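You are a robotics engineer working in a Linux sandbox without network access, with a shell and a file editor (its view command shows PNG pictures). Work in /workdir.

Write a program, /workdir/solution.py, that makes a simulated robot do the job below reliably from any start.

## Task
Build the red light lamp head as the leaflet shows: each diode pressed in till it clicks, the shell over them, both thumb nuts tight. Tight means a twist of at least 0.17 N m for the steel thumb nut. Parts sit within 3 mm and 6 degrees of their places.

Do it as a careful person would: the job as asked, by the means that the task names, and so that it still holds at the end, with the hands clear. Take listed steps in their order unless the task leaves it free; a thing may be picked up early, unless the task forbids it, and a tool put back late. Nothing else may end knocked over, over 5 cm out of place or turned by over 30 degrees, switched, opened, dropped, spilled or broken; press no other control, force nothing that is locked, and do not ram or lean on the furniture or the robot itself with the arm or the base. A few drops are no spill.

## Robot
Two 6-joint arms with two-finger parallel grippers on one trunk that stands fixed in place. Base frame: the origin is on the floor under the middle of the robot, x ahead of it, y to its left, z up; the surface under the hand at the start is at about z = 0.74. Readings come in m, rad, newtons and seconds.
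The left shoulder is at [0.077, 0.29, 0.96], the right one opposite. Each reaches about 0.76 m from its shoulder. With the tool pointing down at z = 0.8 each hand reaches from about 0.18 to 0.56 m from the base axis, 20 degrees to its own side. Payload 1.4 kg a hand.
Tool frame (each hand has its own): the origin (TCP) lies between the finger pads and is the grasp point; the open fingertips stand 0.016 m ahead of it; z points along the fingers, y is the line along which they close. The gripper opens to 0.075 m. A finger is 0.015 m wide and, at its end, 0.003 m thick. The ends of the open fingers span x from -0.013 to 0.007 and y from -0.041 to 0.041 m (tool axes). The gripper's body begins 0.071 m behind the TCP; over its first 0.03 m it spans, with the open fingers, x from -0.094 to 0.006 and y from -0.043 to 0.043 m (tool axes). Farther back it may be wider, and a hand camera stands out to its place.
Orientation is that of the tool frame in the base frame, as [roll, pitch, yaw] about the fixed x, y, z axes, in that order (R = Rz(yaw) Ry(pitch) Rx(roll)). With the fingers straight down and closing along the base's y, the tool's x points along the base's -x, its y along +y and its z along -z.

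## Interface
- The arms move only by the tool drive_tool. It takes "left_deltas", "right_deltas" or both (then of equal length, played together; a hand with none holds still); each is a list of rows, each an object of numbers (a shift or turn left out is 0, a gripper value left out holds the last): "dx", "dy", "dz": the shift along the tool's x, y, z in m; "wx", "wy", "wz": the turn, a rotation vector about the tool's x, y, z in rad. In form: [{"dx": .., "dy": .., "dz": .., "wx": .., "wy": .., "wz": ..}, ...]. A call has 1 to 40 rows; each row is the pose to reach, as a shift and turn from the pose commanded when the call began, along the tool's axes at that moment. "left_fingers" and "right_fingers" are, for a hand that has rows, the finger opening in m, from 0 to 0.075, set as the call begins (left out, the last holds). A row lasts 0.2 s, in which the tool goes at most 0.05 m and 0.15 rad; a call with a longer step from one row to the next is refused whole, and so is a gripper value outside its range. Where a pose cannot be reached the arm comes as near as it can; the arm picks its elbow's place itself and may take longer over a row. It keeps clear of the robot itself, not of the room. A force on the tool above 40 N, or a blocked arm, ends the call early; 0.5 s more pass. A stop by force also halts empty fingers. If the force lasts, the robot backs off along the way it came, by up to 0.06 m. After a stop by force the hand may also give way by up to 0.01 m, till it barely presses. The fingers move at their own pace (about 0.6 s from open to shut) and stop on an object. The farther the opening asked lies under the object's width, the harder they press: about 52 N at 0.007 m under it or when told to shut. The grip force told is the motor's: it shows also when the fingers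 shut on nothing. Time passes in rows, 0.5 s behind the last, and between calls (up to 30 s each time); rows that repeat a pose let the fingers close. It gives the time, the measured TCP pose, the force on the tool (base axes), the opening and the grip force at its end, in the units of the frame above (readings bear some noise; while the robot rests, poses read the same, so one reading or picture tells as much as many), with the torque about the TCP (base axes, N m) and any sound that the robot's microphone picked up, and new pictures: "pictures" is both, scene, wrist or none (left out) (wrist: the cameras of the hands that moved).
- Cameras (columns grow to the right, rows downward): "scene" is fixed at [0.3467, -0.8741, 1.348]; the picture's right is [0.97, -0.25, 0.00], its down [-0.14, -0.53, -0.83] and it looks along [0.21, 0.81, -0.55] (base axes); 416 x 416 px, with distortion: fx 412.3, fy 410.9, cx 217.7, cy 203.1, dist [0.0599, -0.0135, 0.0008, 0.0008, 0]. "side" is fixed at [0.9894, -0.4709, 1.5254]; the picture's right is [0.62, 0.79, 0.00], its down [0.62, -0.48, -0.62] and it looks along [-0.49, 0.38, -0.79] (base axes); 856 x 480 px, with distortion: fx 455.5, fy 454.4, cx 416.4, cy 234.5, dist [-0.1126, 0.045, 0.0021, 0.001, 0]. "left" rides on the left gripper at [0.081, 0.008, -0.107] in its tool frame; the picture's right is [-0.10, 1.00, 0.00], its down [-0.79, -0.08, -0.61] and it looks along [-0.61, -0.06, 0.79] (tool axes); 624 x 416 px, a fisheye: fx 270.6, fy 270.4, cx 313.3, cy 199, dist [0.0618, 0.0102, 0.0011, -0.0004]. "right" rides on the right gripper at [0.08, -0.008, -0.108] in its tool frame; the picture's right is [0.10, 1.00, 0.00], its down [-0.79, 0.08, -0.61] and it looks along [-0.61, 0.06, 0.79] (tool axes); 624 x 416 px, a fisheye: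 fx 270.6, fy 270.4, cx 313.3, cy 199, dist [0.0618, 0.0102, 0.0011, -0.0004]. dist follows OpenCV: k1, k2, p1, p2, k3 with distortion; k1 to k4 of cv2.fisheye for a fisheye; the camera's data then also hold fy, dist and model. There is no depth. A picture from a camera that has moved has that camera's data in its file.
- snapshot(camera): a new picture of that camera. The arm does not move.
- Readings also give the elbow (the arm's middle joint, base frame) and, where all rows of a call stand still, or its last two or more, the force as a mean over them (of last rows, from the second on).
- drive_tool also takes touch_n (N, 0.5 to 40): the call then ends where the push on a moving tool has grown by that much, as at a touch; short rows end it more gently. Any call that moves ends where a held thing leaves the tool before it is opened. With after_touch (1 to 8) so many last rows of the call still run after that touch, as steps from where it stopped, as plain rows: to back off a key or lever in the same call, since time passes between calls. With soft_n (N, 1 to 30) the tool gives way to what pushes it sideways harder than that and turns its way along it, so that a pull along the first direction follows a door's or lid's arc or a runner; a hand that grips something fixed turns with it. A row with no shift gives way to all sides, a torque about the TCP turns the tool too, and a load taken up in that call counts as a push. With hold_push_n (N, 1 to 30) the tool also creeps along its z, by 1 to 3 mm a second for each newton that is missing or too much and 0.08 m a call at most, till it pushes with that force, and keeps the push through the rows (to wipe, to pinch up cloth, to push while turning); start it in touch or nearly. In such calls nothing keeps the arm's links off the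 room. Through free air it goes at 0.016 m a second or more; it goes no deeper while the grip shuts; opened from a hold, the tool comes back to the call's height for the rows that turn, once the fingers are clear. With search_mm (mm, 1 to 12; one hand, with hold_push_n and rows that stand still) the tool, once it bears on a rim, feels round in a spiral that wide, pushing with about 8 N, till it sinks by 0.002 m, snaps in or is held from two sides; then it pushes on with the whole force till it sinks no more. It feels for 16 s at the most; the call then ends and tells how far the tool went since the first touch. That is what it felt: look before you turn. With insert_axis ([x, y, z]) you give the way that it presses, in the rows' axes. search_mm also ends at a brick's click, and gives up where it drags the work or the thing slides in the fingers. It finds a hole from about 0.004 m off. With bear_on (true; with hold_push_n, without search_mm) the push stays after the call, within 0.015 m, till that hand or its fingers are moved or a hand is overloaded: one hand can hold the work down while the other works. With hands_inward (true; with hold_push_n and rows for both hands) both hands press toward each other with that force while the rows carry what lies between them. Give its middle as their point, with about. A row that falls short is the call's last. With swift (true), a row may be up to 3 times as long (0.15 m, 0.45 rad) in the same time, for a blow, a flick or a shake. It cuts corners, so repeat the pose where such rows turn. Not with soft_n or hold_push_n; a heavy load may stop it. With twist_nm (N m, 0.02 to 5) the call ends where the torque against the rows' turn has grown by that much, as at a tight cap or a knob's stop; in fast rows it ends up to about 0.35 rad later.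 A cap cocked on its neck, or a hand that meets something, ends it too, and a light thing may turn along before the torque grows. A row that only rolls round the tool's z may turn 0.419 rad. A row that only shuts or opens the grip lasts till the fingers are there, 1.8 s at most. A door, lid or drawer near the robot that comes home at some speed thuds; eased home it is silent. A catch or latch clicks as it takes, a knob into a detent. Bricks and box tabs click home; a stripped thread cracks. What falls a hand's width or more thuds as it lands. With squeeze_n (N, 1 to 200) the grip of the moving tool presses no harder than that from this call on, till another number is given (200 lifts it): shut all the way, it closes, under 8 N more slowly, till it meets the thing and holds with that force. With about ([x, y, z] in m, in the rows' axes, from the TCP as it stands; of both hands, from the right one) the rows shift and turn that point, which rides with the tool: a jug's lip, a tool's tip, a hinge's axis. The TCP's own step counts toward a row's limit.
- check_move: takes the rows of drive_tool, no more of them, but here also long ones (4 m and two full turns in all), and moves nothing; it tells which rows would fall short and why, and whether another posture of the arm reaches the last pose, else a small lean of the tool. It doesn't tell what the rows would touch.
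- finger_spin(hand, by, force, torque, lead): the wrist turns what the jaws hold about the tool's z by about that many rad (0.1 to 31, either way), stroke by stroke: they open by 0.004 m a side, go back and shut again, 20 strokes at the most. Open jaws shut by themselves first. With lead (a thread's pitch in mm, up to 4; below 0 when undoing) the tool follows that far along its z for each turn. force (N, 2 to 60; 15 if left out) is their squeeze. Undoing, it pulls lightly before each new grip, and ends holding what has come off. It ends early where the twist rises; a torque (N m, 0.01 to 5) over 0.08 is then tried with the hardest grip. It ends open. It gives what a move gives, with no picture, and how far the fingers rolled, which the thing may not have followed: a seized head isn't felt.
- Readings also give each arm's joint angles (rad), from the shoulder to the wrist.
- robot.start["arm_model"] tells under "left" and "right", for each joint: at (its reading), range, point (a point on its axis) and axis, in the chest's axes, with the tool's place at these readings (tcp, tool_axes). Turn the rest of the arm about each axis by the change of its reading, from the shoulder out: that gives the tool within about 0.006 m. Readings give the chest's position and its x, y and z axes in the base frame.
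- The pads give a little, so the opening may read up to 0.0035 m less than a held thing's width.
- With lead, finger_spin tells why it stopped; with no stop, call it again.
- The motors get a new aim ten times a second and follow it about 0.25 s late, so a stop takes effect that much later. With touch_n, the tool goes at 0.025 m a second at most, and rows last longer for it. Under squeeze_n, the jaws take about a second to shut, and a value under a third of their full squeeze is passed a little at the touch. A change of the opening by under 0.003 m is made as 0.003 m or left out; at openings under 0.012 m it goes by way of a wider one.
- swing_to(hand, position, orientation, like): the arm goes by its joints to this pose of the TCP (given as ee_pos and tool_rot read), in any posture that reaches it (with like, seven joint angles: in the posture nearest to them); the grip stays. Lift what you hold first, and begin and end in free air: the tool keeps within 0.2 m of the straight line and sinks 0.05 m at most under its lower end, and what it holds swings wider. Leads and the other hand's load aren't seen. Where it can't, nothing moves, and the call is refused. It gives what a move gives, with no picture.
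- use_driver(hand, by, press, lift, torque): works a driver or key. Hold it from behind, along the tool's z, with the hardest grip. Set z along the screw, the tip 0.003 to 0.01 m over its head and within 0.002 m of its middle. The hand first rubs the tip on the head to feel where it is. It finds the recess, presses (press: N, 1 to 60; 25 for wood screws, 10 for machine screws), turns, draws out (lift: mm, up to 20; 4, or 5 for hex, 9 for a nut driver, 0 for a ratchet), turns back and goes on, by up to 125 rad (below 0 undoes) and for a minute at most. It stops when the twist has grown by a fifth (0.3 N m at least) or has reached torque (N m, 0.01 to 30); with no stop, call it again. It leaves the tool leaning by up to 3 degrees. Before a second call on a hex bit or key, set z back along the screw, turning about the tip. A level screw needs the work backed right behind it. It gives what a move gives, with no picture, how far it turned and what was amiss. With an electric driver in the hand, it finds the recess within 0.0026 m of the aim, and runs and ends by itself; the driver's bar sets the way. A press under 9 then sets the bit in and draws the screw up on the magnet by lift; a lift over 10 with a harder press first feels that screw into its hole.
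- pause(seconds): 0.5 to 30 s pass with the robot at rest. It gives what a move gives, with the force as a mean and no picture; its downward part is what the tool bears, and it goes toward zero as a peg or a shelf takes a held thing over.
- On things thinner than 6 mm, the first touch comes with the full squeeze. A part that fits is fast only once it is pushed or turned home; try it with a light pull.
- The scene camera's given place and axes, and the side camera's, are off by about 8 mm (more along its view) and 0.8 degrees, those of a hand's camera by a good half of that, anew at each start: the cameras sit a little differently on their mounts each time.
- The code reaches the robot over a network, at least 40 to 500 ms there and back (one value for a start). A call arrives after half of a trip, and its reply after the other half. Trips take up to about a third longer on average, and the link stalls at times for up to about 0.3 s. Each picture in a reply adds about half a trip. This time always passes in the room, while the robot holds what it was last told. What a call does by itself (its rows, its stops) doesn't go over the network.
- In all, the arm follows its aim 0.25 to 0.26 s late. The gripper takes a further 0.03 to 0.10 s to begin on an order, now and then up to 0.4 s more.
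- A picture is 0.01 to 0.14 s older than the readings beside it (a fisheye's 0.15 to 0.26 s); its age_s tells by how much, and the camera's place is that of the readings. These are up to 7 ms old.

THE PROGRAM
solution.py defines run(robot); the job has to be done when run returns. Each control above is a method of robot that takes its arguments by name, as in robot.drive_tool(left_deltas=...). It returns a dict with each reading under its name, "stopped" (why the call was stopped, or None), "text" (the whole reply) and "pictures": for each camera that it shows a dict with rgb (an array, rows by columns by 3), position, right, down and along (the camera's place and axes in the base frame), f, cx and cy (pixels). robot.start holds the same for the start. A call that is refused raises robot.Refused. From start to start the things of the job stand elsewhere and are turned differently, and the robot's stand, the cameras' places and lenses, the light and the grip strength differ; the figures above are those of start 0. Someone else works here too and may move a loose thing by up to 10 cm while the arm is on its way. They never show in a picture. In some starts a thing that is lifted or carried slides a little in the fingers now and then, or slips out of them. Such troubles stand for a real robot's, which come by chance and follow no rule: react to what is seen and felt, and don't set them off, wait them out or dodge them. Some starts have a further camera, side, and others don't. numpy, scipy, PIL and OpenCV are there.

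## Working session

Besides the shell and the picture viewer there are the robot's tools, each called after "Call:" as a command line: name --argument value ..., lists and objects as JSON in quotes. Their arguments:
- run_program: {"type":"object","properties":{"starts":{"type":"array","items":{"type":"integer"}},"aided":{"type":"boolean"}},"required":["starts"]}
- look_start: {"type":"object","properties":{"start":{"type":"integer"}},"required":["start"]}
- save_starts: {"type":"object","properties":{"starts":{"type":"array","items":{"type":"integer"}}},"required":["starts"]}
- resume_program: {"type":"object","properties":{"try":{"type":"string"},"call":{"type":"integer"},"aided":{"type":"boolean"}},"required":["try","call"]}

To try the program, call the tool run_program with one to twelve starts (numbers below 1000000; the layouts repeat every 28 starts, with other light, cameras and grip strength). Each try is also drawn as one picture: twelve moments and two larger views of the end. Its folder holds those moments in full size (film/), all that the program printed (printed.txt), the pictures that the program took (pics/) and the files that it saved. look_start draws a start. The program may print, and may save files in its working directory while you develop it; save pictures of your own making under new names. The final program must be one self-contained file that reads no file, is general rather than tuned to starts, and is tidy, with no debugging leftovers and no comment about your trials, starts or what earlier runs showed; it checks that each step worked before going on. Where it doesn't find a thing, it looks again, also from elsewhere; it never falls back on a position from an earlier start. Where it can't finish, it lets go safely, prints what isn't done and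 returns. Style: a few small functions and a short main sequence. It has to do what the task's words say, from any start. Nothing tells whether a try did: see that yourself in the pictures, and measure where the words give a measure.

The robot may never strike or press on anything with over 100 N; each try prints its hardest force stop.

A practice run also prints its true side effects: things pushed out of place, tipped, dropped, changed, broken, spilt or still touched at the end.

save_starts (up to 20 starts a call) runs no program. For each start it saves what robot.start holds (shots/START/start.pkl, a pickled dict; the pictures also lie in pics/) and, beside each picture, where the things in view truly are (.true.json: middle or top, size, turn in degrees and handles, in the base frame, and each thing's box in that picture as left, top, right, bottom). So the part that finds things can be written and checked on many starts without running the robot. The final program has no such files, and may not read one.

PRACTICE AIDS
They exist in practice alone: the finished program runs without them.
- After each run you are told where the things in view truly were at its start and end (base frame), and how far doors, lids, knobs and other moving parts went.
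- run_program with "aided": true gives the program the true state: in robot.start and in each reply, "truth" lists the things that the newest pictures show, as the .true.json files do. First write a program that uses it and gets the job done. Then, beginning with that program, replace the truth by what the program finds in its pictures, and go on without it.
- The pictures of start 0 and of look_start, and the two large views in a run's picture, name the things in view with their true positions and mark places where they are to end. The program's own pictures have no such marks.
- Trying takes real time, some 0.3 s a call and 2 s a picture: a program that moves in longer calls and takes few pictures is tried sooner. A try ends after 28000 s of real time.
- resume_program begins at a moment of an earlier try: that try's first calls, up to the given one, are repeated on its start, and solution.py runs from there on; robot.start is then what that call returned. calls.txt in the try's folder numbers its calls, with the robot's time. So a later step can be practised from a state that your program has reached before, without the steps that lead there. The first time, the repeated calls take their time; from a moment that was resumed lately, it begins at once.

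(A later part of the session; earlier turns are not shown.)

```bash
cd /workdir/dev && cat handle.py small.py
```

```text
from calib import *
from partsv import *

# ---------------------------------------------------------------- taking and setting down

def of_kind(things, *kinds):
    return [t for t in things if t.kind in kinds]


def holds(arm):
    """Whether the fingers still close on the held thing; if not, the hand counts as empty."""
    if arm.held and abs(arm.opening + 0.0012 - arm.held.width) > 0.003:
        say('   LOST', arm.held.kind, arm.opening)  #dbg
        arm.held = None
    return bool(arm.held)


def let_go(arm, opening):
    arm.grip(opening)
    arm.held = None
    arm.rise(0.035)


def take(arm, thing, opening, squeeze, sighted):
    """Takes a thing by its planned grasp, and tells whether it came along; sighted gives its pose anew from a last picture."""
    arm.travel(shifted(thing.T @ inv(thing.grasp), UP * 0.028), fingers=opening)
    seen = sighted(arm.look())
    if seen is None:
        say('   not there')  #dbg
        return False
    goal = seen @ inv(thing.grasp)
    arm.move(shifted(goal, UP * 0.018))
    arm.settle(shifted(goal, UP * 0.018), 0.001, 3)
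    if not arm.move(goal, pace=0.004, touch_n=5)['stopped']:
        arm.settle(goal, tries=3)
    say('   take: seen shift', (seen - thing.T)[:3, 3] * 1e3, 'miss', untwist(inv(goal) @ arm.T) * [1e3, 1e3, 1e3, 57, 57, 57], 'F', arm.force)  #dbg
    if arm.T[2, 3] - goal[2, 3] < 0.003:
        arm.held, thing.grasp = thing, pose((inv(arm.T) @ seen)[:3, 3] * [1, 0, 1], thing.grasp[:3, :3])
        arm.grip(0, squeeze_n=squeeze)
    if not holds(arm):
        let_go(arm, opening)
        return False
    arm.things.remove(thing)
    arm.rise(0.03)
    return holds(arm)


def set_down(arm, goal):
    """Lowers the held thing till it rests, with the hand at about the goal, and lets go; tells whether it was still held."""
    thing = arm.held
    arm.travel(shifted(goal, UP * 0.02))
    if not holds(arm):
        return False
    arm.move(shifted(goal, UP * 0.006), pace=0.008)
    arm.move(shifted(goal, UP * -0.008), pace=0.0015, touch_n=2)
    say('   down: miss', untwist(inv(goal) @ arm.T) * [1e3, 1e3, 1e3, 57, 57, 57], 'dz %.1f' % ((arm.T - goal)[2, 3] * 1e3), 'F', arm.force)  #dbg
    thing.T = arm.T @ thing.grasp
    arm.things.append(thing)
    let_go(arm, thing.width + 0.016)
    return True


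# ---------------------------------------------------------------- step 2: look round, and draw the sink near to both hands

SHELL_SEAT = pose(UP * (BOARD_TOP + SHELL_HALF))


def resight_sink(view, sink):
    """Brings the sink's place up to date, and gives its pose just as this view shows it, or None."""
    if sink.covered:
        T = fit_outline([view], PARTS['lamp'], sink.T @ SHELL_SEAT, ON_TABLE, (10, 7, 5))[1]
        match, T, _ = fit_outline([view], PARTS['lamp'], T, LEVEL, (4, 3, 2, 1.5))
        sink.match = match  #dbg
        found = match > 0.45 and [T @ inv(SHELL_SEAT)]
    else:
        found = track_sink(view, sink.T, [k for k in range(8) if k not in sink.filled], (0.01, 0.01, 0.002, 0.004, 0.004, 0.05), 0)
    if found:
        sink.T = on_table(*found[0][:2, 3], yaw_of(found[0]))
        return pose(found[0][:3, 3], sink.T[:3, :3])


def search_sink(view, sink, reach):
    """Like resight_sink, for a sink that may have moved by so much."""
    seen, known = resight_sink(view, sink), sink.T
    if seen is None:
        feature, z = (white, BOARD_TOP + 2 * SHELL_HALF) if sink.covered else (green, BOARD_TOP)
        sink.T = nearer_twin(find_rectangle([view], feature, BOARD_HALF, z, sink.at[:2], (reach, reach))[1], known)
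        seen = resight_sink(view, sink)
        sink.T = known if seen is None else sink.T
    return seen


def refind_sink(arm, sink):
    """Looks for the sink where it was and round about."""
    views = []
    for k in range(6):
        views.append(arm.look_at(sink.at + circle(12, 0.05 + 0.02 * k, BOARD_TOP), views, 0.2 + 0.015 * k))
        if search_sink(views[-1], sink, 0.15) is not None:
            return
    raise Stuck('the heat sink was lost from sight')


def survey(arm, sink):
    """Looks over the whole table with both hands, and finds all loose things anew."""
    views, things = [], arm.things
    for hand in (arm, arm.other):
        area = np.stack(grid(np.arange(0.22, 0.66, 0.04), np.arange(0, 0.47, 0.04) * hand.chain.sign - 0.09, [TABLE + 0.01]), -1)
        views += hand.survey(area, 6, 0.25)
    if all(resight_sink(view, sink) is None for view in sorted(views, key=lambda view: norm(view.eye - sink.at))[:4]):
        refind_sink(arm.other, sink)
    things[:] = [sink] + (find_tray(views, 'tray', (0.5, 0.1)) or of_kind(things, 'tray')) + (find_tray(views, 'dish', (0.5, -0.33)) or of_kind(things, 'dish'))
    things += [] if sink.covered else find_shell(views)
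    things += find_nuts(views, (0.42, -0.09), (0.25, 0.48), things)
    things += find_diodes(views, (0.42, -0.09), (0.25, 0.48), things) if len(sink.filled) < len(SOCKETS) else []
    say('survey t=%.0f' % arm.reply['clock'], [(d.colour[0], *(d.at * 1e3).round().astype(int).tolist(), round(float(d.match), 2)) for d in of_kind(things, 'diode')])  #dbg


def long_grasps(top, depths):
    """Poses in the hand of the sink or the shell, held across its width so deep under its top, and a cost for each."""
    side, tilt, depth, along = grid((0, np.pi), rad(np.arange(-10, 41, 5)), depths, (-0.012, -0.006, 0, 0.006, 0.012))
    R = facing(side, tilt)
    return inv(pose(np.stack([along, 0 * along, top - depth], -1) - R @ [0, 0, TIP], R)), abs(tilt) + 40 * abs(along)


def bench_cost(left, right, places):
    """A cost for how well both hands work on the sink at these places."""
    cost = 8 * norm(places[:, :2, 3] - [0.32, -0.06]) + np.sin(yaw_of(places) - rad(40)) ** 2
    for arm, points in ((left, SOCKETS[[0, 1, 6, 7]]), (right, STUDS)):
        for p in apply(places, points + UP * 0.02).swapaxes(0, 1):
            cost += 5 * np.maximum(0.45 - arm.model.room(pose(p, facing(arm.outward(p)))), 0)
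    return cost


def free_places(things, half):
    """Places on the near part of the table for a flat thing of this half size, and a cost for what lies close by."""
    places = on_table(*grid(np.arange(0.26, 0.43, 0.02), np.arange(-0.3, 0.1, 0.02), rad(np.arange(-180, 180, 10))))
    gaps = clearance([Thing(t.kind, shifted(t.T, UP * 0.03)) for t in things], places, plane(pose(), 0.038, half, 0.014).reshape(-1, 3))
    return places[gaps > 0.008], 3 * (1 - gaps[gaps > 0.008] / 0.03) ** 2


def draw_sink_near(left, right, sink):
    """Carries the sink to the bench, where both hands reach it from above."""
    for _ in range(6):
        refind_sink(right, sink)
        places, cost = free_places([t for t in right.things if t is not sink], BOARD_HALF)
        cost += bench_cost(left, right, places)
        if bench_cost(left, right, sink.T[None]) < cost.min() + 0.5:
            return say('bench', sink.at * 1e3, np.degrees(yaw_of(sink.T)), cost.min())  #dbg
            return
        arm = right if sink.at[1] < 0.03 else left
        good, (grasps, awkward) = np.argsort(cost)[:150], long_grasps(BOARD_TOP, (0.013, 0.018))
        poses = sink.T @ inv(grasps)
        onward = lambda k: [min(cost[good] - cost.min() + arm.rate(places[good] @ inv(g), hand_points(OPEN)[::5], 0.004, [sink])) for g in grasps[k]]
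        k = arm.choose(poses, awkward, lambda k: arm.rate(poses[k], hand_points(OPEN), 0.005) + onward(k))
        sink.grasp, sink.width = None if k is None else grasps[k], 2 * BOARD_HALF[1]
        if k is not None and take(arm, sink, OPEN, 35, lambda view: resight_sink(view, sink)):
            poses = places @ inv(sink.grasp)
            k = arm.choose(poses, cost, lambda k: arm.rate(poses[k], hand_points(OPEN), 0.004))
            set_down(arm, shifted(arm.T, -UP * 0.025) if k is None else poses[k])
            sink.T = on_table(*(arm.T @ sink.grasp)[:2, 3], yaw_of(arm.T @ sink.grasp))
        arm.things += [sink] * (sink not in arm.things)
    raise Stuck('the heat sink could not be drawn near')


def refine_calibration(arms, sink, first):
    """Adds pictures of the sink at its new place to the calibration."""
    for arm in arms:
        note_sightings(arm, sight_sink(arm, sink.T, 4), sink.T, 1, 0.008)
    sink.T = calibrate([arm.model for arm in arms], [first, sink.T])[1]
    say('recal', [(len(a.model.sightings), round(float(a.model.misses(a.model.x, [first, sink.T]).std()), 2)) for a in arms])  #dbg
from handle import *

# ---------------------------------------------------------------- bringing a diode or a nut upright into an upright hand

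# The hand's tilts at which it can stand a thing on the table.
STANDING = rad([-41, 53])


def round_grasps(middle, side, tilts):
    """Ways to hold a round thing across its side (from, to along its axis): its pose in the hand, the tilt, a cost."""
    tilt, x, z = grid(rad(tilts), np.arange(-6, 7, 3) * MM, np.arange(9, 18.1, 1.5) * MM)
    grasps = pose(np.stack([x, 0 * x, z], -1), facing(0 * tilt, tilt).swapaxes(1, 2)) @ pose(-UP * middle)
    x_on, _, z_on = apply(grasps, np.outer(np.linspace(*side, 14), UP)).transpose(2, 0, 1)
    inside = np.min([TIP - z_on, FINGER_BACK - x_on, (x_on - FINGER[0, 1] + 0.91 * (TIP - z_on)) * 0.74], 0)
    contact = np.clip(inside / MM / 4 + 0.55, 0, 1).sum(1)
    cost = 8 / (contact + 0.5) + np.where((tilt > STANDING[0]) & (tilt < STANDING[1]), 1.5 * (tilt != 0) + 0.5 * abs(tilt), 6 + 0.5 * abs(np.cos(tilt)))
    usable = (contact > 1) & ((tilt != 0) | ((x == 0) & (abs(z - 0.014) < 0.0025)))
    return grasps[usable], tilt[usable], cost[usable]


def grasps_of(kind):
    """Poses of a diode or nut in the hand, with the hand's tilt at which it is upright, a cost, and the width held."""
    if kind == 'nut':
        ways = round_grasps(0, (-NUT_HALF, NUT_HALF), np.arange(-30, 51, 5))
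        return *ways, np.full(len(ways[0]), 2 * NUT_RADIUS)
    grasps, tilt, cost = round_grasps(HEAD_MIDDLE, (-0.005, 0.008), np.r_[-120:-55:10, -48:-35:2, -30:41:10, 44:55:3, 60:121:10])
    ends = np.array([pose([x * MM, 0, z * MM], rot([s * np.pi / 2, 0, 0])) for x in (-2, 0, 2) for z in (11, 13) for s in (-1, 1)])
    ones = np.ones(len(ends))
    return np.r_[grasps, ends], np.r_[tilt, ones * np.pi], np.r_[cost, ones * 9], np.r_[2 * RADIUS + 0 * tilt, ones * 2 * HALF_LENGTH]


def plan_grasp(arm, thing):
    """Notes the best way to take a diode or nut, and gives the opening to approach it with, or None."""
    grasps, tilt, cost, width = grasps_of(thing.kind)
    k, spin, slack = grid(np.arange(len(grasps)), rad(np.arange(0, 360, 15)), (0.008, 0.014))
    spun = thing.T @ pose(R=turn(spin))
    poses = spun @ inv(grasps[k])
    cost = cost[k] + 0.6 * (slack < 0.01) + 0.5 * abs(poses[:, 2, 1]) + np.random.uniform(0, max(thing.tries, 0), len(grasps))[k]
    cost[(poses[:, 2, 2] > -0.55) | (apply(poses, BODY)[..., 2].min(1) < TABLE + 0.001)] = np.inf

    def further(some):
        extra, others = np.zeros(len(some)), [t for t in arm.things if t is not thing]
        for held, wide in set(zip(width[k[some]], slack[some])):
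            these = (width[k[some]] == held) & (slack[some] == wide)
            points = np.r_[hand_points(held + wide), finger_points(held)[:80]]
            blocked = clearance(others, shifted(poses[some[these]], UP * 0.012), points, 0.003) < 0.001
            extra[these] = np.where(blocked, np.inf, arm.rate(poses[some[these]], points, 0.003, [thing]))
        return extra

    best = arm.choose(poses, cost, further)
    if best is not None:
        say('   plan', arm.side, 'lean %.0f' % np.degrees(tilt[k[best]]), 'at', grasps[k[best]][:3, 3] * 1e3, 'w', width[k[best]], slack[best], 'tilt %.0f roll %.0f' % (np.degrees(np.arcsin(-poses[best][2, 0])), np.degrees(np.arcsin(poses[best][2, 1]))), 'cost %.1f of %.1f' % (cost[best], arm.cost))  #dbg
        thing.T, thing.grasp, thing.tilt, thing.width = spun[best], grasps[k[best]], tilt[k[best]], width[k[best]]
        return thing.width + slack[best]


def inspect(arm, thing):
    """Looks closely at a diode or nut and its neighbours; gives it as it is found now, or None."""
    p, trays = thing.at, [t for t in of_kind(arm.things, 'tray', 'dish') if t.distance(thing.at[None]) < 0.03]
    views = arm.survey(p + circle(5, 0.012), 3 if trays and thing.kind == 'diode' else 2, 0.15)
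    for tray in trays:
        match, T, _ = fit_outline(views, PARTS[tray.kind], tray.T, ON_TABLE, (5, 3, 2))
        tray.T = T if match > 0.3 else tray.T
    near = lambda t: t.kind == thing.kind and norm((t.at - p)[:2]) < 0.045
    found = [t for t in (find_diodes if thing.kind == 'diode' else find_nuts)(views, p[:2], (0.07, 0.07), arm.things) if near(t)]
    arm.things[:] = [t for t in arm.things if not near(t) and not any(t.kind == f.kind and norm(t.at - f.at) < 0.012 for f in found)] + found
    again = min((t for t in found if t.colour == thing.colour), key=lambda t: norm(t.at - p), default=None)
    if again:
        again.tries = thing.tries
        check(views[-1], again)  #dbg
    return again


def stage(arm):
    """Stands the held diode or nut on the free table, or else lays it there so that it can be taken at a slant."""
    thing, sign = arm.held, arm.chain.sign
    x, y, heading, option = grid(np.arange(0.24, 0.47, 0.02), np.arange(0, 0.41, 0.02) * sign, rad(np.arange(-180, 180, 15)), range(4))
    spots, room = on_table(x, y, heading), np.concatenate([circle(12, 0.04, 0.012), circle(6, 0.02, 0.012)])
    cost = 3 * np.hypot(x - 0.31, y + 0.06 - 0.14 * sign)
    if STANDING[0] < thing.tilt < STANDING[1]:
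        lean = -0.02 * option * np.sign(thing.tilt)
        places = spots @ pose(-UP * thing.corners()[:, 2].min(), rot(np.outer(lean, [0, -1, 0])))
        then = pose(spots[:, :3, 3] + UP * 0.027, facing(arm.outward(spots[:, :3, 3])))
        cost += 20 * abs(lean)
    else:
        places = spots @ pose(UP * RADIUS, rot([0, -np.pi / 2, 0]) @ turn(option * np.pi / 2))
        then = spots @ pose([-0.012, 0, 0.022], facing(0, rad(49)))
    poses, points = places @ inv(thing.grasp), hand_points(thing.width + 0.016)
    cost[poses[:, 2, 2] > -0.55] = np.inf
    further = lambda k: arm.rate(shifted(poses[k], UP * MM), points, 0.005) + arm.rate(then[k], points, 0.005) \
        + np.where(clearance(arm.things, spots[k], room) < 0.011, 10, 0) + 6 * np.maximum(0.45 - arm.model.room(then[k]), 0)
    k = arm.choose(poses, cost, further)
    if k is None:
        raise Stuck('no free place was found for a %s' % thing.kind)
    say('   stage at', spots[k][:2, 3] * 1e3, 'heading %.0f option %d cost %.1f' % (np.degrees(heading[k]), option[k], arm.cost))  #dbg
    thing.tries = -2
    return set_down(arm, poses[k])


def fetch(hand, sink, kind, colour):
    """Gives the arm that holds a diode or nut upright in its upright hand, by way of the table where that is needed."""
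    lost = False
    for _ in range(12):
        loose = lambda: [t for t in of_kind(hand.things, kind) if t.colour == colour]
        if lost or min((t.tries for t in loose()), default=9) > 2:
            survey(hand, sink)
        thing, lost = min(loose(), key=lambda t: 0.15 * t.tries + norm(t.at - sink.at), default=None), True
        if thing:
            arm = min(hand, hand.other, key=lambda arm: norm((thing.at - arm.chain.base)[:2]) - 0.12 * (arm is hand))
            thing = inspect(arm, thing)
        if not thing:
            say('   not found')  #dbg
            continue
        opening, ready = plan_grasp(arm, thing), thing.T[2, 2] > 0.999
        thing.tries = max(thing.tries, 0) + 1

        def sighted(view):
            match, T = align(view, head_parts(colour) if kind == 'diode' else PARTS[kind], thing.T)
            return T if match > 0.35 else None

        if not opening: say('   no plan')  #dbg
        if not opening or not take(arm, thing, opening, 200, sighted):
            lost = thing not in arm.things
        elif ready and thing.tilt == 0:
            return arm
        else:
            lost = not stage(arm)
    raise Stuck('no %s %s could be taken' % (colour, kind))


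def hover(arm, sink, point, heading):
    """Brings the middle of the held thing to just above a point of the sink; gives the hand's pose for that point, or None."""
    at = lambda S, height: pose(apply(S, point) + UP * height - facing(heading) @ arm.held.grasp[:3, 3], facing(heading))
    arm.travel(at(sink.T, 0.038))
    if not holds(arm):
        return None
    arm.move(at(sink.T, 0.024))
    S = resight_sink(arm.look(), sink)
    if S is None or not holds(arm):
        say('   no sink' if S is None else '   lost')  #dbg
        return None
    arm.move(at(S, 0.012), pace=0.005)
    arm.settle(at(S, 0.012), 0.0005, 3)
    check_hover(arm, sink, point, at(S, 0.012))  #dbg
    return at(S, 0) if holds(arm) else None


def fit_part(left, right, sink, kind, colour, put):
    """Fetches a diode or nut till put, which is given the arm that holds it, has fitted it; gives that arm."""
    for _ in range(6):
        arm = fetch(left if kind == 'diode' else right, sink, kind, colour)
        if put(arm):
            return arm
        if not (holds(arm) and stage(arm)):
            survey(arm, sink)
        draw_sink_near(left, right, sink)
    raise Stuck('a %s %s could not be put in its place' % (colour, kind))
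```

```bash
cd /workdir/dev && cat diodes.py shell.py nuts.py main.py xlog.py
```

```text
from small import *

# ---------------------------------------------------------------- step 3: the diodes

# The leaflet's pattern: the sockets of each colour, in the order in which they are filled.
PATTERN = {'red': (0, 3, 4, 7), 'black': (1, 2, 5, 6)}


def press_in(arm, sink, socket):
    """Presses the upright diode in the hand into a socket; tells whether it went in."""
    seat, headings = SOCKETS[socket] + UP * 0.0055, yaw_of(sink.T) + np.arange(4) * np.pi / 2
    poses = pose(apply(sink.T, seat) + UP * 0.018, facing(headings))
    k = arm.choose(poses, np.array([0.5, 0, 0.5, 0]), lambda k: arm.rate(poses[k], BODY, 0.02) + 4 * np.maximum(0.6 - arm.model.room(poses[k]), 0))
    home, clicks = None if k is None else hover(arm, sink, seat, headings[k]), arm.clicks
    if home is None:
        return False
    arm.push(28, search_mm=4)
    say('   pressed', (arm.T - home)[:3, 3] * 1e3, 'F', arm.force)  #dbg
    for attempt in range(3):
        if arm.clicks > clicks or arm.T[2, 3] - home[2, 3] > 0.004:
            break
        if attempt:
            arm.push(1.5)
            arm.grip(0.022)
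            arm.grip(0)
        arm.push(30)
        say('   pressed again', (arm.T - home)[:3, 3] * 1e3, 'F', arm.force)  #dbg
    arm.push(1.5)
    if arm.clicks == clicks and (arm.T[2, 3] - home[2, 3] > 0.004 or not holds(arm)):
        arm.rise(0.03)
        return False
    let_go(arm, 0.026)
    sink.filled[socket] = arm.clicks > clicks
    return True


def fit_diodes(left, right, sink):
    for colour, sockets in PATTERN.items():
        for socket in sockets:
            TAG[0] = 'd%d' % socket  #dbg
            fit_part(left, right, sink, 'diode', colour, lambda arm: press_in(arm, sink, socket))
            if not sink.filled[socket]:
                raise Stuck('a %s diode did not click' % colour)
            say('DONE', socket, 'real %.0f' % (time.time() - T0))  #dbg
from diodes import *

# ---------------------------------------------------------------- step 4: the shell

def seat_poses(sink, grasp):
    """The hand's poses at which the shell, held by this grasp, is home either way round."""
    return sink.T @ SHELL_SEAT @ pose(R=turn([0, np.pi])) @ inv(grasp)


def take_shell(arm, sink):
    """Looks closely at the loose shell and takes it across its width; tells whether it came along."""
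    for shell in of_kind(arm.things, 'shell'):
        match, T = fit_shell(arm.survey(apply(shell.T, shell.corners(4)), 2, 0.2), shell.T)
        say('   shell %.2f' % match, T[:3, 3] * 1e3, T[:3, 2] * 57, np.degrees(yaw_of(T)))  #dbg
        shell.T = pose(T[:3, 3], turn(yaw_of(T))) if T[2, 2] > np.cos(rad(3)) else T
        grasps, awkward = long_grasps(SHELL_HALF, (0.006, 0.008, 0.01))
        grasps, awkward = np.r_[grasps, grasps], np.r_[awkward, awkward + 1] + 100 * np.tile(grasps[:, 2, 3], 2)
        openings, poses = np.repeat([0.072, 0.064], len(grasps) // 2), shell.T @ inv(grasps)
        further = lambda k: [arm.rate(poses[[i]], hand_points(openings[i]), 0.003, [shell])[0]
                             + arm.rate(seat_poses(sink, grasps[i]), BODY, 0.02).min() for i in k]
        k = arm.choose(poses, awkward, further) if match > 0.45 else None

        def sighted(view):
            match, T = align(view, PARTS['shell'], shell.T)
            return T if match > 0.4 else None

        if k is not None:
            say('   plan', grasps[k][:3, 3] * 1e3, 'tilt %.0f' % np.degrees(np.arcsin(-poses[k][2, 0])), openings[k], arm.cost)  #dbg
            shell.grasp, shell.width = grasps[k], 2 * BOARD_HALF[1]
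            return take(arm, shell, openings[k], 30, sighted)
    return False


def aim_shell(arm, sink):
    """Holds the shell beside the sink and sees both in one picture; gives the hand's pose for putting it home, or None."""
    shell, homes = arm.held, seat_poses(sink, arm.held.grasp)
    way, side = (a.astype(int) for a in grid((0, 1), (-1, 1)))
    poses = shifted(homes[way], UP * 0.04 + np.outer(side, sink.T[:3, 1]) * 0.075)
    k = arm.choose(poses, 0 * way, lambda k: arm.rate(poses[k], BODY, 0.02) + arm.rate(homes[way[k]], BODY, 0.02))
    if k is None:
        return None
    arm.travel(poses[k])
    view = arm.look()
    match, T = fit_shell([view], arm.T @ shell.grasp)
    say('   in hand %.2f' % match, untwist(inv(arm.T @ shell.grasp) @ T) * [1e3, 1e3, 1e3, 57, 57, 57])  #dbg
    shell.grasp = inv(arm.T) @ T if match > 0.45 else shell.grasp
    view.free *= cv2.fillPoly(np.ones_like(view.free), [outline(view, apply(T, shell.corners(4) * 1.05), 80)[1].astype(np.int32)], 0)
    S = search_sink(view, sink, 0.12)
    return None if S is None else shifted(seat_poses(sink, shell.grasp)[way[k]], S[:3, 3] - sink.at)


def lower_shell(arm, home):
    """Feels the held shell onto the studs and over the diodes, and lets go if it went all the way."""
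    arm.move(shifted(home, UP * 0.04), pace=0.01)
    arm.move(shifted(home, UP * 0.031), pace=0.004)
    arm.settle(shifted(home, UP * 0.031), 0.0005)
    check_shell(arm)  #dbg
    down = (-UP @ arm.T[:3, :3]).tolist()
    for _ in range(2):
        if holds(arm) and arm.T[2, 3] - home[2, 3] > 0.003:
            arm.push(10, search_mm=4, insert_axis=down)
            say('   lowered', (arm.T - home)[:3, 3] * 1e3, arm.force)  #dbg
    if holds(arm) and arm.T[2, 3] - home[2, 3] < 0.003:
        arm.push(1.5)
        let_go(arm, 0.07)
        return True
    arm.rise(home[2, 3] + 0.045 - arm.T[2, 3])
    return False


def shell_is_home(arm, sink):
    """Whether the shell shows level on the board, with the diodes in its holes."""
    seat = sink.T @ SHELL_SEAT
    match, T = fit_shell(arm.survey(apply(seat, SOCKETS * [1.5, 1.5, 0]), 2, 0.17), seat, 'lamp')
    say('   home? %.2f' % match, untwist(inv(seat) @ T) * [1e3, 1e3, 1e3, 57, 57, 57])  #dbg
    return match > 0.5 and abs(T[2, 3] - seat[2, 3]) < 0.003 and T[2, 2] > np.cos(rad(2.5))


def lay_shell_down(arm):
    places, cost = free_places(arm.things, BOARD_HALF + [0, 0.014])
    poses = shifted(places, UP * SHELL_HALF) @ inv(arm.held.grasp)
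    k = arm.choose(poses, cost, lambda k: arm.rate(poses[k], hand_points(OPEN), 0.003))
    if k is None:
        raise Stuck('no free place was found for the shell')
    set_down(arm, poses[k])


def fit_the_shell(left, right, sink):
    TAG[0] = 'shell'  #dbg
    for attempt in range(6):
        if attempt:
            survey(left, sink)
        draw_sink_near(left, right, sink)
        for _ in range(4 * take_shell(right, sink)):
            home = aim_shell(right, sink)
            if home is None or not holds(right) or lower_shell(right, home) or not holds(right):
                break
        if holds(right):
            lay_shell_down(right)
        elif not of_kind(right.things, 'shell') and shell_is_home(right, sink):
            sink.covered = True
            say('DONE shell', 'real %.0f' % (time.time() - T0))  #dbg
            return
    raise Stuck('the shell could not be put over the diodes')
from shell import *

# ---------------------------------------------------------------- step 5: the thumb nuts

# A nut drops onto its stud till the thread takes, so far above its seat; it then runs freely for most of that.
THREAD, PITCH, FREE_RUN = 0.005, 0.0008, 30
NUT_SEAT, NUT_IN_HAND = BOARD_TOP + 2 * SHELL_HALF + NUT_HALF, 0.0155


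def roll_range(arm, sink, p):
    """The first and last heading of the widest clockwise turn that the upright hand can make at a point."""
    headings = arm.outward(p) + np.arange(2.3, -2.3, -0.05)
    blocked = np.flatnonzero(np.r_[True, arm.rate(pose(p, facing(headings)), BODY, 0.015, [sink]) > 0.5, True])
    k = np.diff(blocked).argmax()
    if blocked[k + 1] - blocked[k] < 20:
        raise Stuck('the hand cannot turn a nut where the lamp stands')
    return headings[blocked[k]], headings[blocked[k + 1] - 2]


def roll(arm, p, first, last, **options):
    """Turns the upright hand about a point from one heading to another; gives the heading that it got to."""
    arm.follow(pose(p, facing(np.r_[np.linspace(first, last, int(abs(last - first) / 0.13) + 2)[1:], last])), **options)
    return last + np.angle(np.exp(1j * (yaw_of(arm.T) + np.pi - last))) if not arm.reply['stopped'] else \
        (first + last) / 2 + np.angle(np.exp(1j * (yaw_of(arm.T) + np.pi - (first + last) / 2)))


def start_nut(arm, sink, stud):
    """Drops the upright nut in the hand onto a stud and turns it till the thread takes; tells whether it went on."""
    start = stud * [1, 1, 0] + UP * (NUT_SEAT + THREAD)
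    first, last = roll_range(arm, sink, apply(sink.T, start) + UP * NUT_IN_HAND)
    home = hover(arm, sink, start, first)
    if home is None:
        return False
    arm.push(7, search_mm=4)
    say('   dropped', (arm.T - home)[:3, 3] * 1e3, arm.force)  #dbg
    if arm.T[2, 3] - home[2, 3] > 0.004 or not holds(arm):
        arm.rise(0.03)
        return False
    sink.turned = first - roll(arm, arm.T[:3, 3], first, last, hold_push_n=5)
    say('   first turn %.1f' % sink.turned, (arm.T - home)[:3, 3] * 1e3, arm.force, arm.moment * 100)  #dbg
    release_nut(arm)
    return True


def release_nut(arm):
    arm.push(1.5)
    arm.drive([shifted(arm.aim, UP * 0.002)] * 3, 2 * NUT_RADIUS + 0.014)
    arm.held = None


def regrip_nut(arm, sink, stud):
    """Turns the open hand back above the nut and grips it anew; gives the point to turn about and the range of the turn."""
    grip = stud * [1, 1, 0] + UP * (NUT_SEAT + NUT_IN_HAND + max(THREAD - sink.turned * PITCH / (2 * np.pi), 0))
    for _ in range(4):
        first, last = roll_range(arm, sink, apply(sink.T, grip))
        now = (first + last) / 2 + np.angle(np.exp(1j * (yaw_of(arm.T) + np.pi - (first + last) / 2)))
        arm.rise(0.012)
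        arm.catch_up()
        roll(arm, apply(sink.T, grip) + UP * 0.014, now, first)
        arm.catch_up()
        S = search_sink(arm.look(), sink, 0.12)
        if S is None:
            arm.rise(0.03)
            refind_sink(arm, sink)
            arm.travel(pose(apply(sink.T, grip) + UP * 0.03, facing(first)), fingers=2 * NUT_RADIUS + 0.014)
            continue
        T = pose(apply(S, grip), facing(first))
        arm.follow([shifted(T, UP * 0.012), T, T], pace=0.005)
        arm.settle(T, tries=2)
        check_nut(arm, sink, T)  #dbg
        arm.grip(0)
        if abs(arm.opening + 0.0012 - 2 * NUT_RADIUS) < 0.003:
            return T[:3, 3], first, last
        say('   bad grip', arm.opening)  #dbg
        arm.grip(2 * NUT_RADIUS + 0.014)
    raise Stuck('a nut could not be gripped on its stud')


def twist_home(arm, sink, p, heading, last):
    """Bears down on the gripped nut and turns it by small steps; tells whether it got so tight that the lamp turned along.

    Under that load the lamp's friction on the table is about twice the twist that is asked for.
    """
    arm.push(26)
    resight_sink(arm.look(), sink)
    while heading - 0.3 > last:
        before = sink.T
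        reached = roll(arm, arm.T[:3, 3] * [0, 0, 1] + p * [1, 1, 0], heading, heading - 0.3, hold_push_n=26)
        seen = search_sink(arm.look(), sink, 0.06)
        along = -yaw_of(inv(before) @ sink.T)
        say('   step %.2f turned %.1f along %.1f match %.2f' % (heading - reached, sink.turned, np.degrees(along), sink.match), (arm.T[:3, 3] - p) * 1e3, arm.force, 'Mz %.2f' % arm.moment[2], 'open %.1f' % (arm.opening * 1e3), truth_of('sink', 'nut', p))  #dbg
        sink.turned, heading = sink.turned + heading - reached, reached
        if seen is None or along > 0.09:
            return seen is not None
    return False


def tighten(arm, sink, stud):
    for _ in range(30):
        p, first, last = regrip_nut(arm, sink, stud)
        if sink.turned < FREE_RUN - 1:
            sink.turned += first - roll(arm, p, first, max(last, first + sink.turned - FREE_RUN), hold_push_n=4)
            say('   stroke to %.1f' % sink.turned, (arm.T[:3, 3] - p) * 1e3, arm.force, 'Mz %.2f' % arm.moment[2])  #dbg
            tight = False
        else:
            tight = twist_home(arm, sink, p, first, last)
        release_nut(arm)
        if tight:
            arm.rise(0.04)
            return
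    raise Stuck('a nut did not get tight')


def fit_nuts(left, right, sink):
    for stud in STUDS:
        TAG[0] = 'nut%d' % (stud[0] > 0)  #dbg
        draw_sink_near(left, right, sink)
        tighten(fit_part(left, right, sink, 'nut', 'steel', lambda arm: start_nut(arm, sink, stud)), sink, stud)
        say('DONE nut', 'real %.0f' % (time.time() - T0))  #dbg
from nuts import *

# ---------------------------------------------------------------- the job

def run(robot):
    np.random.seed(0)
    sink = Thing('sink', on_table(0.48, -0.1))
    sink.filled, sink.covered, things = {}, False, [sink]
    left, right = Arm(robot, 'left', things), Arm(robot, 'right', things)
    left.other, right.other = right, left
    try:
        TAG[0] = 'cal'  #dbg
        calibrate_arms(robot, (right, left), sink)
        first = sink.T
        TAG[0] = 'survey'  #dbg
        survey(left, sink)
        TAG[0] = 'sink'  #dbg
        draw_sink_near(left, right, sink)
        refine_calibration((right, left), sink, first)
        fit_diodes(left, right, sink)
        keep(left, right, sink, 'diodes')  #dbg
        fit_the_shell(left, right, sink)
        keep(left, right, sink, 'shell')  #dbg
        fit_nuts(left, right, sink)
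        left.park()
        right.park()
    except Stuck as reason:
        print('Not done:', reason)
    finally:  #dbg
        dump(S=sink.T, models=(left.model.x, right.model.x), kept=KEPT)  #dbg
import pickle, time
np.set_printoptions(precision=1, suppress=True, linewidth=200)
LOG, VIEWS, TAG, T0 = [], [], [''], time.time()


def say(*a):
    print(*a, file=open('notes.txt', 'a'))


def trace(arm, r):
    LOG.append(dict(side=arm.side, tag=TAG[0], aim=getattr(arm, 'aim', None), T=arm.T, q=arm.q, force=arm.force, opening=arm.opening, clock=r['clock'], moment=arm.moment))
    extra = [l for l in r['text'].split('\n') if not l.startswith(('left_', 'right_', 'chest', 'clock', 'taken')) and 'joints allow' not in l]
    extra = [l for l in extra if 'as much as was asked' not in l and not l.startswith('stops so far')]
    if extra: say('   [t=%.1f %s]' % (r['clock'], TAG[0]), [l.split('; the commanded')[0] for l in extra])


def trace_view(view, r, arm):
    view.truth, view.tag, view.n, view.tool, view.q, view.side, view.opening = r.get('truth'), TAG[0], len(VIEWS), arm.T, arm.q, arm.side, arm.opening
    view.clock, view.mount = LOG[-1]['clock'], arm.model.mount()
    view.image = cv2.imencode('.png', view.rgb.astype(np.uint8))[1]
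    kept = View.__new__(View)
    kept.__dict__.update(view.__dict__, rgb=None, free=None)
    VIEWS.append(kept)


def dump(**kw):
    V = [v.__dict__ for v in VIEWS]
    pickle.dump((LOG, V, kw), open('log.pkl', 'wb'))


def nearest_truth(view, name, p):
    ts = [t for t in (view.truth or []) if t['name'].endswith(name)]
    return min(ts, key=lambda t: norm(np.array(t['centre']) - p)) if ts else None


def check(view, d):
    t = nearest_truth(view, d.kind, d.at)
    say('%s t=%.0f v%d %s' % (TAG[0], view.clock, view.n, d.colour), d.at * 1e3, 'tilt %.0f az %.0f m %.2f tries %d' % (np.degrees(np.arccos(d.T[2, 2])), np.degrees(np.arctan2(d.T[1, 2], d.T[0, 2])), getattr(d, 'match', 0), d.tries), t and ('true', ((d.at - t['centre']) * 1e3).round(1).tolist(), t['tilt']) or '')


def check_hover(arm, sink, point, goal):
    out = ['   hover miss', untwist(inv(goal) @ arm.T) * [1e3, 1e3, 1e3, 57, 57, 57]]
    if VIEWS[-1].truth:
        v = arm.look(); t, s = nearest_truth(v, arm.held.kind, arm.T[:3, 3]), nearest_truth(v, 'sink', sink.at)
        if t and s: out += ['true offset', (t['centre'] - apply(nearer_twin(on_table(*s['centre'][:2], rad(s['yaw'])), sink.T), point)) * 1e3, t['tilt']]
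    say(*out)


def truth_of(a, b, p):
    return [(t['centre'], t['yaw'], t['tilt']) for t in (nearest_truth(VIEWS[-1], a, p), nearest_truth(VIEWS[-1], b, p)) if t]


def check_shell(arm):
    if VIEWS[-1].truth:
        arm.look(); say('   over', truth_of('sink', 'shell', arm.T[:3, 3]))


def check_nut(arm, sink, T):
    say('   regrip t=%.0f match %.2f yaw %.1f' % (arm.reply['clock'], sink.match, np.degrees(yaw_of(sink.T))), (arm.T - T)[:3, 3] * 1e3, T[:3, 3] * 1e3, truth_of('sink', 'nut', T[:3, 3]))


KEPT = {}


def keep(left, right, sink, name):
    KEPT[name] = dict(clock=max(left.reply['clock'], right.reply['clock']), sink=sink.T.tolist(), filled=dict(sink.filled), covered=sink.covered,
                      things=[(t.kind, t.T.tolist(), t.colour) for t in left.things if t is not sink],
                      arms=[dict(x=a.model.x.tolist(), aim=a.aim.tolist(), q=a.q.tolist(), parked=a.parked) for a in (left, right)])
```

```bash
cd /workdir/dev && cat a17.py; echo ------; cat a18.py; echo -----; cat ld.py; echo ----; cat mock.py; cat mk.sh; ls /workdir; ls /workdir/runs 2>/dev/null | tail -20
```

```text
import pickle
from ld import *
from model import *
np.set_printoptions(precision=2)
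m,S=pickle.load(open('/tmp/m6.pkl','rb'))[5]
res=lambda s: untwist(inv(S)@m.tool(s[0])@m.mount()@inv(s[2]))
alls=m.sightings
for _ in range(3):
    m.sightings=[s for s in alls if norm(res(s)[:3])<0.0045 and s[0][1]<rad(53)]
    m.x=gauss_newton(lambda x:m.misses(x,[S]),m.x,3,3)[0]
print((m.x-m.GUESS)/m.SPREAD, m.misses(m.x,[S]).std(), np.degrees(m.x[:6]), m.x[16:19]*1e3, np.degrees(m.x[19:]))
def wrist(T):
    c=m.chain; R=T[:3,:3]; hub=T[:3,3]-R@c.TOOL-c.base; q=c.solve(T)[0]; pitch=q[1]+q[2]+q[3]-np.pi
    return np.hypot(np.hypot(*hub[:2])-c.REACH_OUT+c.WRIST*np.sin(pitch), hub[2]+c.WRIST*np.cos(pitch))*1e3
rows=[]
for s in alls:
    q=s[0]; true=S@s[2]@inv(m.mount()); read=m.chain.fk(q); mod=m.tool(q)
    rows.append((wrist(mod),wrist(true),wrist(read),*((true-mod)[:3,3]*1e3),*np.degrees(q), *np.degrees(m.chain.solve(true)[0][1:3])))
np.set_printoptions(precision=1)
print(np.array(sorted(rows)[::-1][:24]))
------
import builtins
builtins.say=print
from ld import *
from partsv import *
SEAT=SOCKETS+UP*0.0055
col={k:c for c,ks in {'red': (0, 3, 4, 7), 'black': (1, 2, 5, 6)}.items() for k in ks}
board=np.array([(x*0.095,y*0.028,z) for x in (-1,1) for y in (-1,1) for z in (BOARD_TOP,BOARD_TOP-BOARD_THICK)])
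parts=[(board,lambda rgb: rgb[...,1]-rgb[...,0],60)]+[(HEAD+SEAT[k],SHADES[col[k]],14) for k in range(8)]
LOG,V,kw=load('028_start7',lambda v:v.tag=='shell')
S=np.array(kw['kept']['diodes']['sink']); ims=[]
for v in V:
    if abs(v.opening-0.056)<0.003:
        print(v.n, track_sink(v,S,[],(0.01, 0.01, 0.002, 0.004, 0.004, 0.05), 0) is not None, end=' ')
        T=fit_outline([v],parts,S,ON_TABLE,(10,7,5))[1]
        m,T,_=fit_outline([v],parts,T,LEVEL,(4,3,2,1.5)); print(m,untwist(inv(S)@T)*[1e3,1e3,1e3,57,57,57],[ (t['centre'],t['yaw']) for t in v.truth if 'sink' in t['name']])
        im=v.rgb.copy(); im[v.free<.5]*=.7
        for pts, sh, n in parts:
            for p in outline(v, apply(T, pts), n)[1]: cv2.circle(im, tuple(map(int,p)), 1, (255,255,0), -1)
        ims.append(im)
print(S[:3,3],np.degrees(yaw_of(S)))
save(ims[:2],2)
for run in ('028_start1','028_start7','028_start3'):
  LOG,V,kw=load(run,lambda v:v.tag=='shell')
  for i,v in enumerate(V):
    if abs(v.opening-0.072)<0.0015 or abs(v.opening-0.064)<0.0015:
        sh=[t for t in v.truth if t['name']=='lamp shell'][0]
        m0,T0=fit_shell(V[i-2:i],find_shell(V[i-2:i])[0].T) if find_shell(V[i-2:i]) else (0,None)
        if T0 is None: continue
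        T0=pose(T0[:3,3],turn(yaw_of(T0)))
        m,T,sl=fit_outline([v],PARTS['shell'],T0,ON_TABLE,(6,4,3)); m2,T2,sl=fit_outline([v],PARTS['shell'],T,LEVEL,(3,2,1.5))
        print(run,v.n,'%.2f align %.2f on table %.2f level %.2f'%(m0,align(v,PARTS['shell'],T0)[0],m,m2),untwist(inv(T0)@T2)*[1e3,1e3,1e3,57,57,57],sl)
LOG,V,kw=load('028_start3',lambda v:v.tag=='nut0' and v.opening<0.05)
S=kw['S']@pose(UP*(BOARD_TOP+SHELL_HALF)); out=[]
for v in V[4:]:
    T=fit_outline([v],PARTS['lamp'],S,ON_TABLE,(10,7,5))[1]
    m,T,_=fit_outline([v],PARTS['lamp'],T,LEVEL,(4,3,2,1.5)); out.append('%d:%.2f/%.1f'%(v.opening*1e3,m,np.degrees(yaw_of(T))))
print(*out)
-----
import pickle, sys, glob, time
from room import *
np.set_printoptions(precision=1, suppress=True, linewidth=200)
def load(run, which=None):
    LOG, V, kw = pickle.load(open('/workdir/runs/%s/log.pkl' % run, 'rb'))
    views = []
    for d in V:
        v = View.__new__(View); v.__dict__.update(d)
        if not which or which(v):
            v.rgb = (cv2.imdecode(v.image, 1) if v.rgb is None else v.rgb).astype(np.float32)
            v.free = np.ones(v.rgb.shape[:2], np.float32)
            v.hide(apply(inv(inv(v.tool) @ v.T if not hasattr(v, 'mount') else v.mount), P) for P in hand_outlines(v.opening))
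            views.append(v)
    return LOG, views, kw
def runs(prefix):
    return sorted((p.split('/')[-2] for p in glob.glob('/workdir/runs/%s*/log.pkl' % prefix)), key=lambda r: (r[:3], int(r.split('start')[1])))
def save(ims, cols, name='m'):
    ims = [np.clip(i, 0, 255).astype(np.uint8) for i in ims]
    ims += [ims[0] * 0] * (-len(ims) % cols)
    cv2.imwrite('/workdir/v/%s.png' % name, np.vstack([np.hstack(ims[i:i + cols]) for i in range(0, len(ims), cols)])[..., ::-1])
----
# runs ../solution.py on a kinematic stand-in, with the finding of things faked, to catch coding errors
import sys, os, pickle, numpy as np, time
sys.path.insert(0, '/workdir'); os.makedirs('/tmp/mock', exist_ok=True); start = pickle.load(open('/workdir/shots/0/start.pkl', 'rb')); os.chdir('/tmp/mock')
if os.path.exists('notes.txt'): os.remove('notes.txt')
import solution as S
from solution import *
ARMS = {}
class Robot:
    Refused = RuntimeError
    def __init__(s): s.start, s.T, s.o, s.t, s.calls = start, {k: read_pose(start, k) for k in ('left', 'right')}, dict(left=.075, right=.075), 0, 0
    def reply(s, text=''):
        r = dict(stopped=None, text=text, clock=s.t)
        for k in s.T: r.update({k + '_ee_pos': s.T[k][:3, 3], k + '_tool_rot': Rotation.from_matrix(s.T[k][:3, :3]).as_euler('xyz'), k + '_opening': s.o[k], k + '_ft_force': [0, 0, 0], k + '_moment': [0, 0, 0]})
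        return r
    def snapshot(s, camera): return dict(pictures={camera: start['pictures'][camera]})
    def drive_tool(s, **kw):
        k = 'left' if 'left_deltas' in kw else 'right'; rows = np.array([list(r.values()) for r in kw[k + '_deltas']]); text = ''
        W = [np.eye(4)] + [twist(r) for r in rows]; st = np.array([untwist(inv(a) @ b) for a, b in zip(W, W[1:])]); assert len(rows) <= 40 and norm(st[:, :3]).max() < .05 and norm(st[:, 3:]).max() < .16, st
        s.T[k] = s.T[k] @ twist(rows[-1]); s.t += .2 * len(rows) + .7; s.calls += 1
        if k + '_fingers' in kw: s.o[k] = kw[k + '_fingers'] or (ARMS[k].held.width if ARMS[k].held else .0246) - .0012
        if kw.get('touch_n') == 2: s.T[k] = shifted(s.T[k], UP * .008); ARMS[k].aim = s.T[k]; r = s.reply(); r['stopped'] = 'x'; return r
        if 'search_mm' in kw: s.T[k] = shifted(s.T[k], -UP * (.031 if 'insert_axis' in kw else .012)); text = 'heard: snap'
        return s.reply(text)
init = S.Arm.__init__
def spy(a, *x): init(a, *x); ARMS[a.side] = a
S.Arm.__init__ = spy
WORLD = [Thing('diode', diode_pose(np.array([.44 + .046 * (i // 2), .027 + .046 * (i % 2) + .09 * (i < 2), .762 - .014 * (i < 2)]), UP if i > 1 else np.array([1., 0, 0])), ('red', 'black')[i % 2]) for i in range(8)] + [Thing('nut', pose([.587, -.412, .751]), 'steel'), Thing('nut', pose([.485, -.2, .747]), 'steel')]
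for w in WORLD: w.match = 1
def cal(robot, arms, sink): sink.T = on_table(.477, -.103, .26); [a.park() for a in arms]
S.calibrate_arms, S.refine_calibration, S.dump = cal, lambda *a: None, lambda **k: None
def resight(view, sink):
    sink.match = 1
    if sink.covered and getattr(sink, 'turned', 0) > 40: sink.T = sink.T @ pose(R=turn(-.1)); sink.turned = 39.9 if sink.turned < 41 else 0
    return sink.T
S.resight_sink = resight
S.find_tray = lambda v, kind, a: [Thing(kind, on_table(.545, .05) if kind == 'tray' else on_table(.55, -.37))]
S.find_shell = lambda v: [Thing('shell', pose([.55, -.342, .751]))]
def finder(kind):
    def f(v, a, r, things):
        if r[0] > .1: return [w for w in WORLD if w.kind == kind]
        out = [t for t in things if t.kind == kind and norm(t.at[:2] - a) < .045]
        for t in out: t.T = pose(t.at) if t.T[2, 2] > .98 else t.T
        return out
    return f
S.find_diodes, S.find_nuts = finder('diode'), finder('nut')
S.align, S.fit_shell, S.fit_outline = lambda v, p, T: (1, T), lambda v, T, p=0: (1, T), lambda v, p, T, *a: (1, T, 0)
R = Robot(); t0 = time.time(); S.run(R); print('time', R.t, 'calls', R.calls, 'cpu', time.time() - t0, 'pictures', len(getattr(S, 'VIEWS', [])))
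#!/bin/bash
# mk.sh files... ; FINAL=1 strips the debugging lines
cd /workdir/dev
for f in "$@"; do grep -v '^from [a-z_]* import \*' $f | sed '/./,$!d'; echo; echo; done > /tmp/all.py
if [ -n "$FINAL" ]; then grep -v '#dbg' /tmp/all.py | sed -e :a -e '/^\n*$/{$d;N;ba' -e '}' > ../solution.py; else cp /tmp/all.py ../solution.py; fi
python3 -m py_compile ../solution.py && echo built $(wc -l < ../solution.py)
__pycache__
dev
pics
runs
shots
solution.py
start0
summ.py
v
024_start4
024_start6
024_start8
025_start0
025_start2
025_start3
026_start2
027_start0
027_start2
027_start3
028_start1
028_start2
028_start3
028_start4
028_start5
028_start7
029_start5
030_start2
030_start5
031_start5
```

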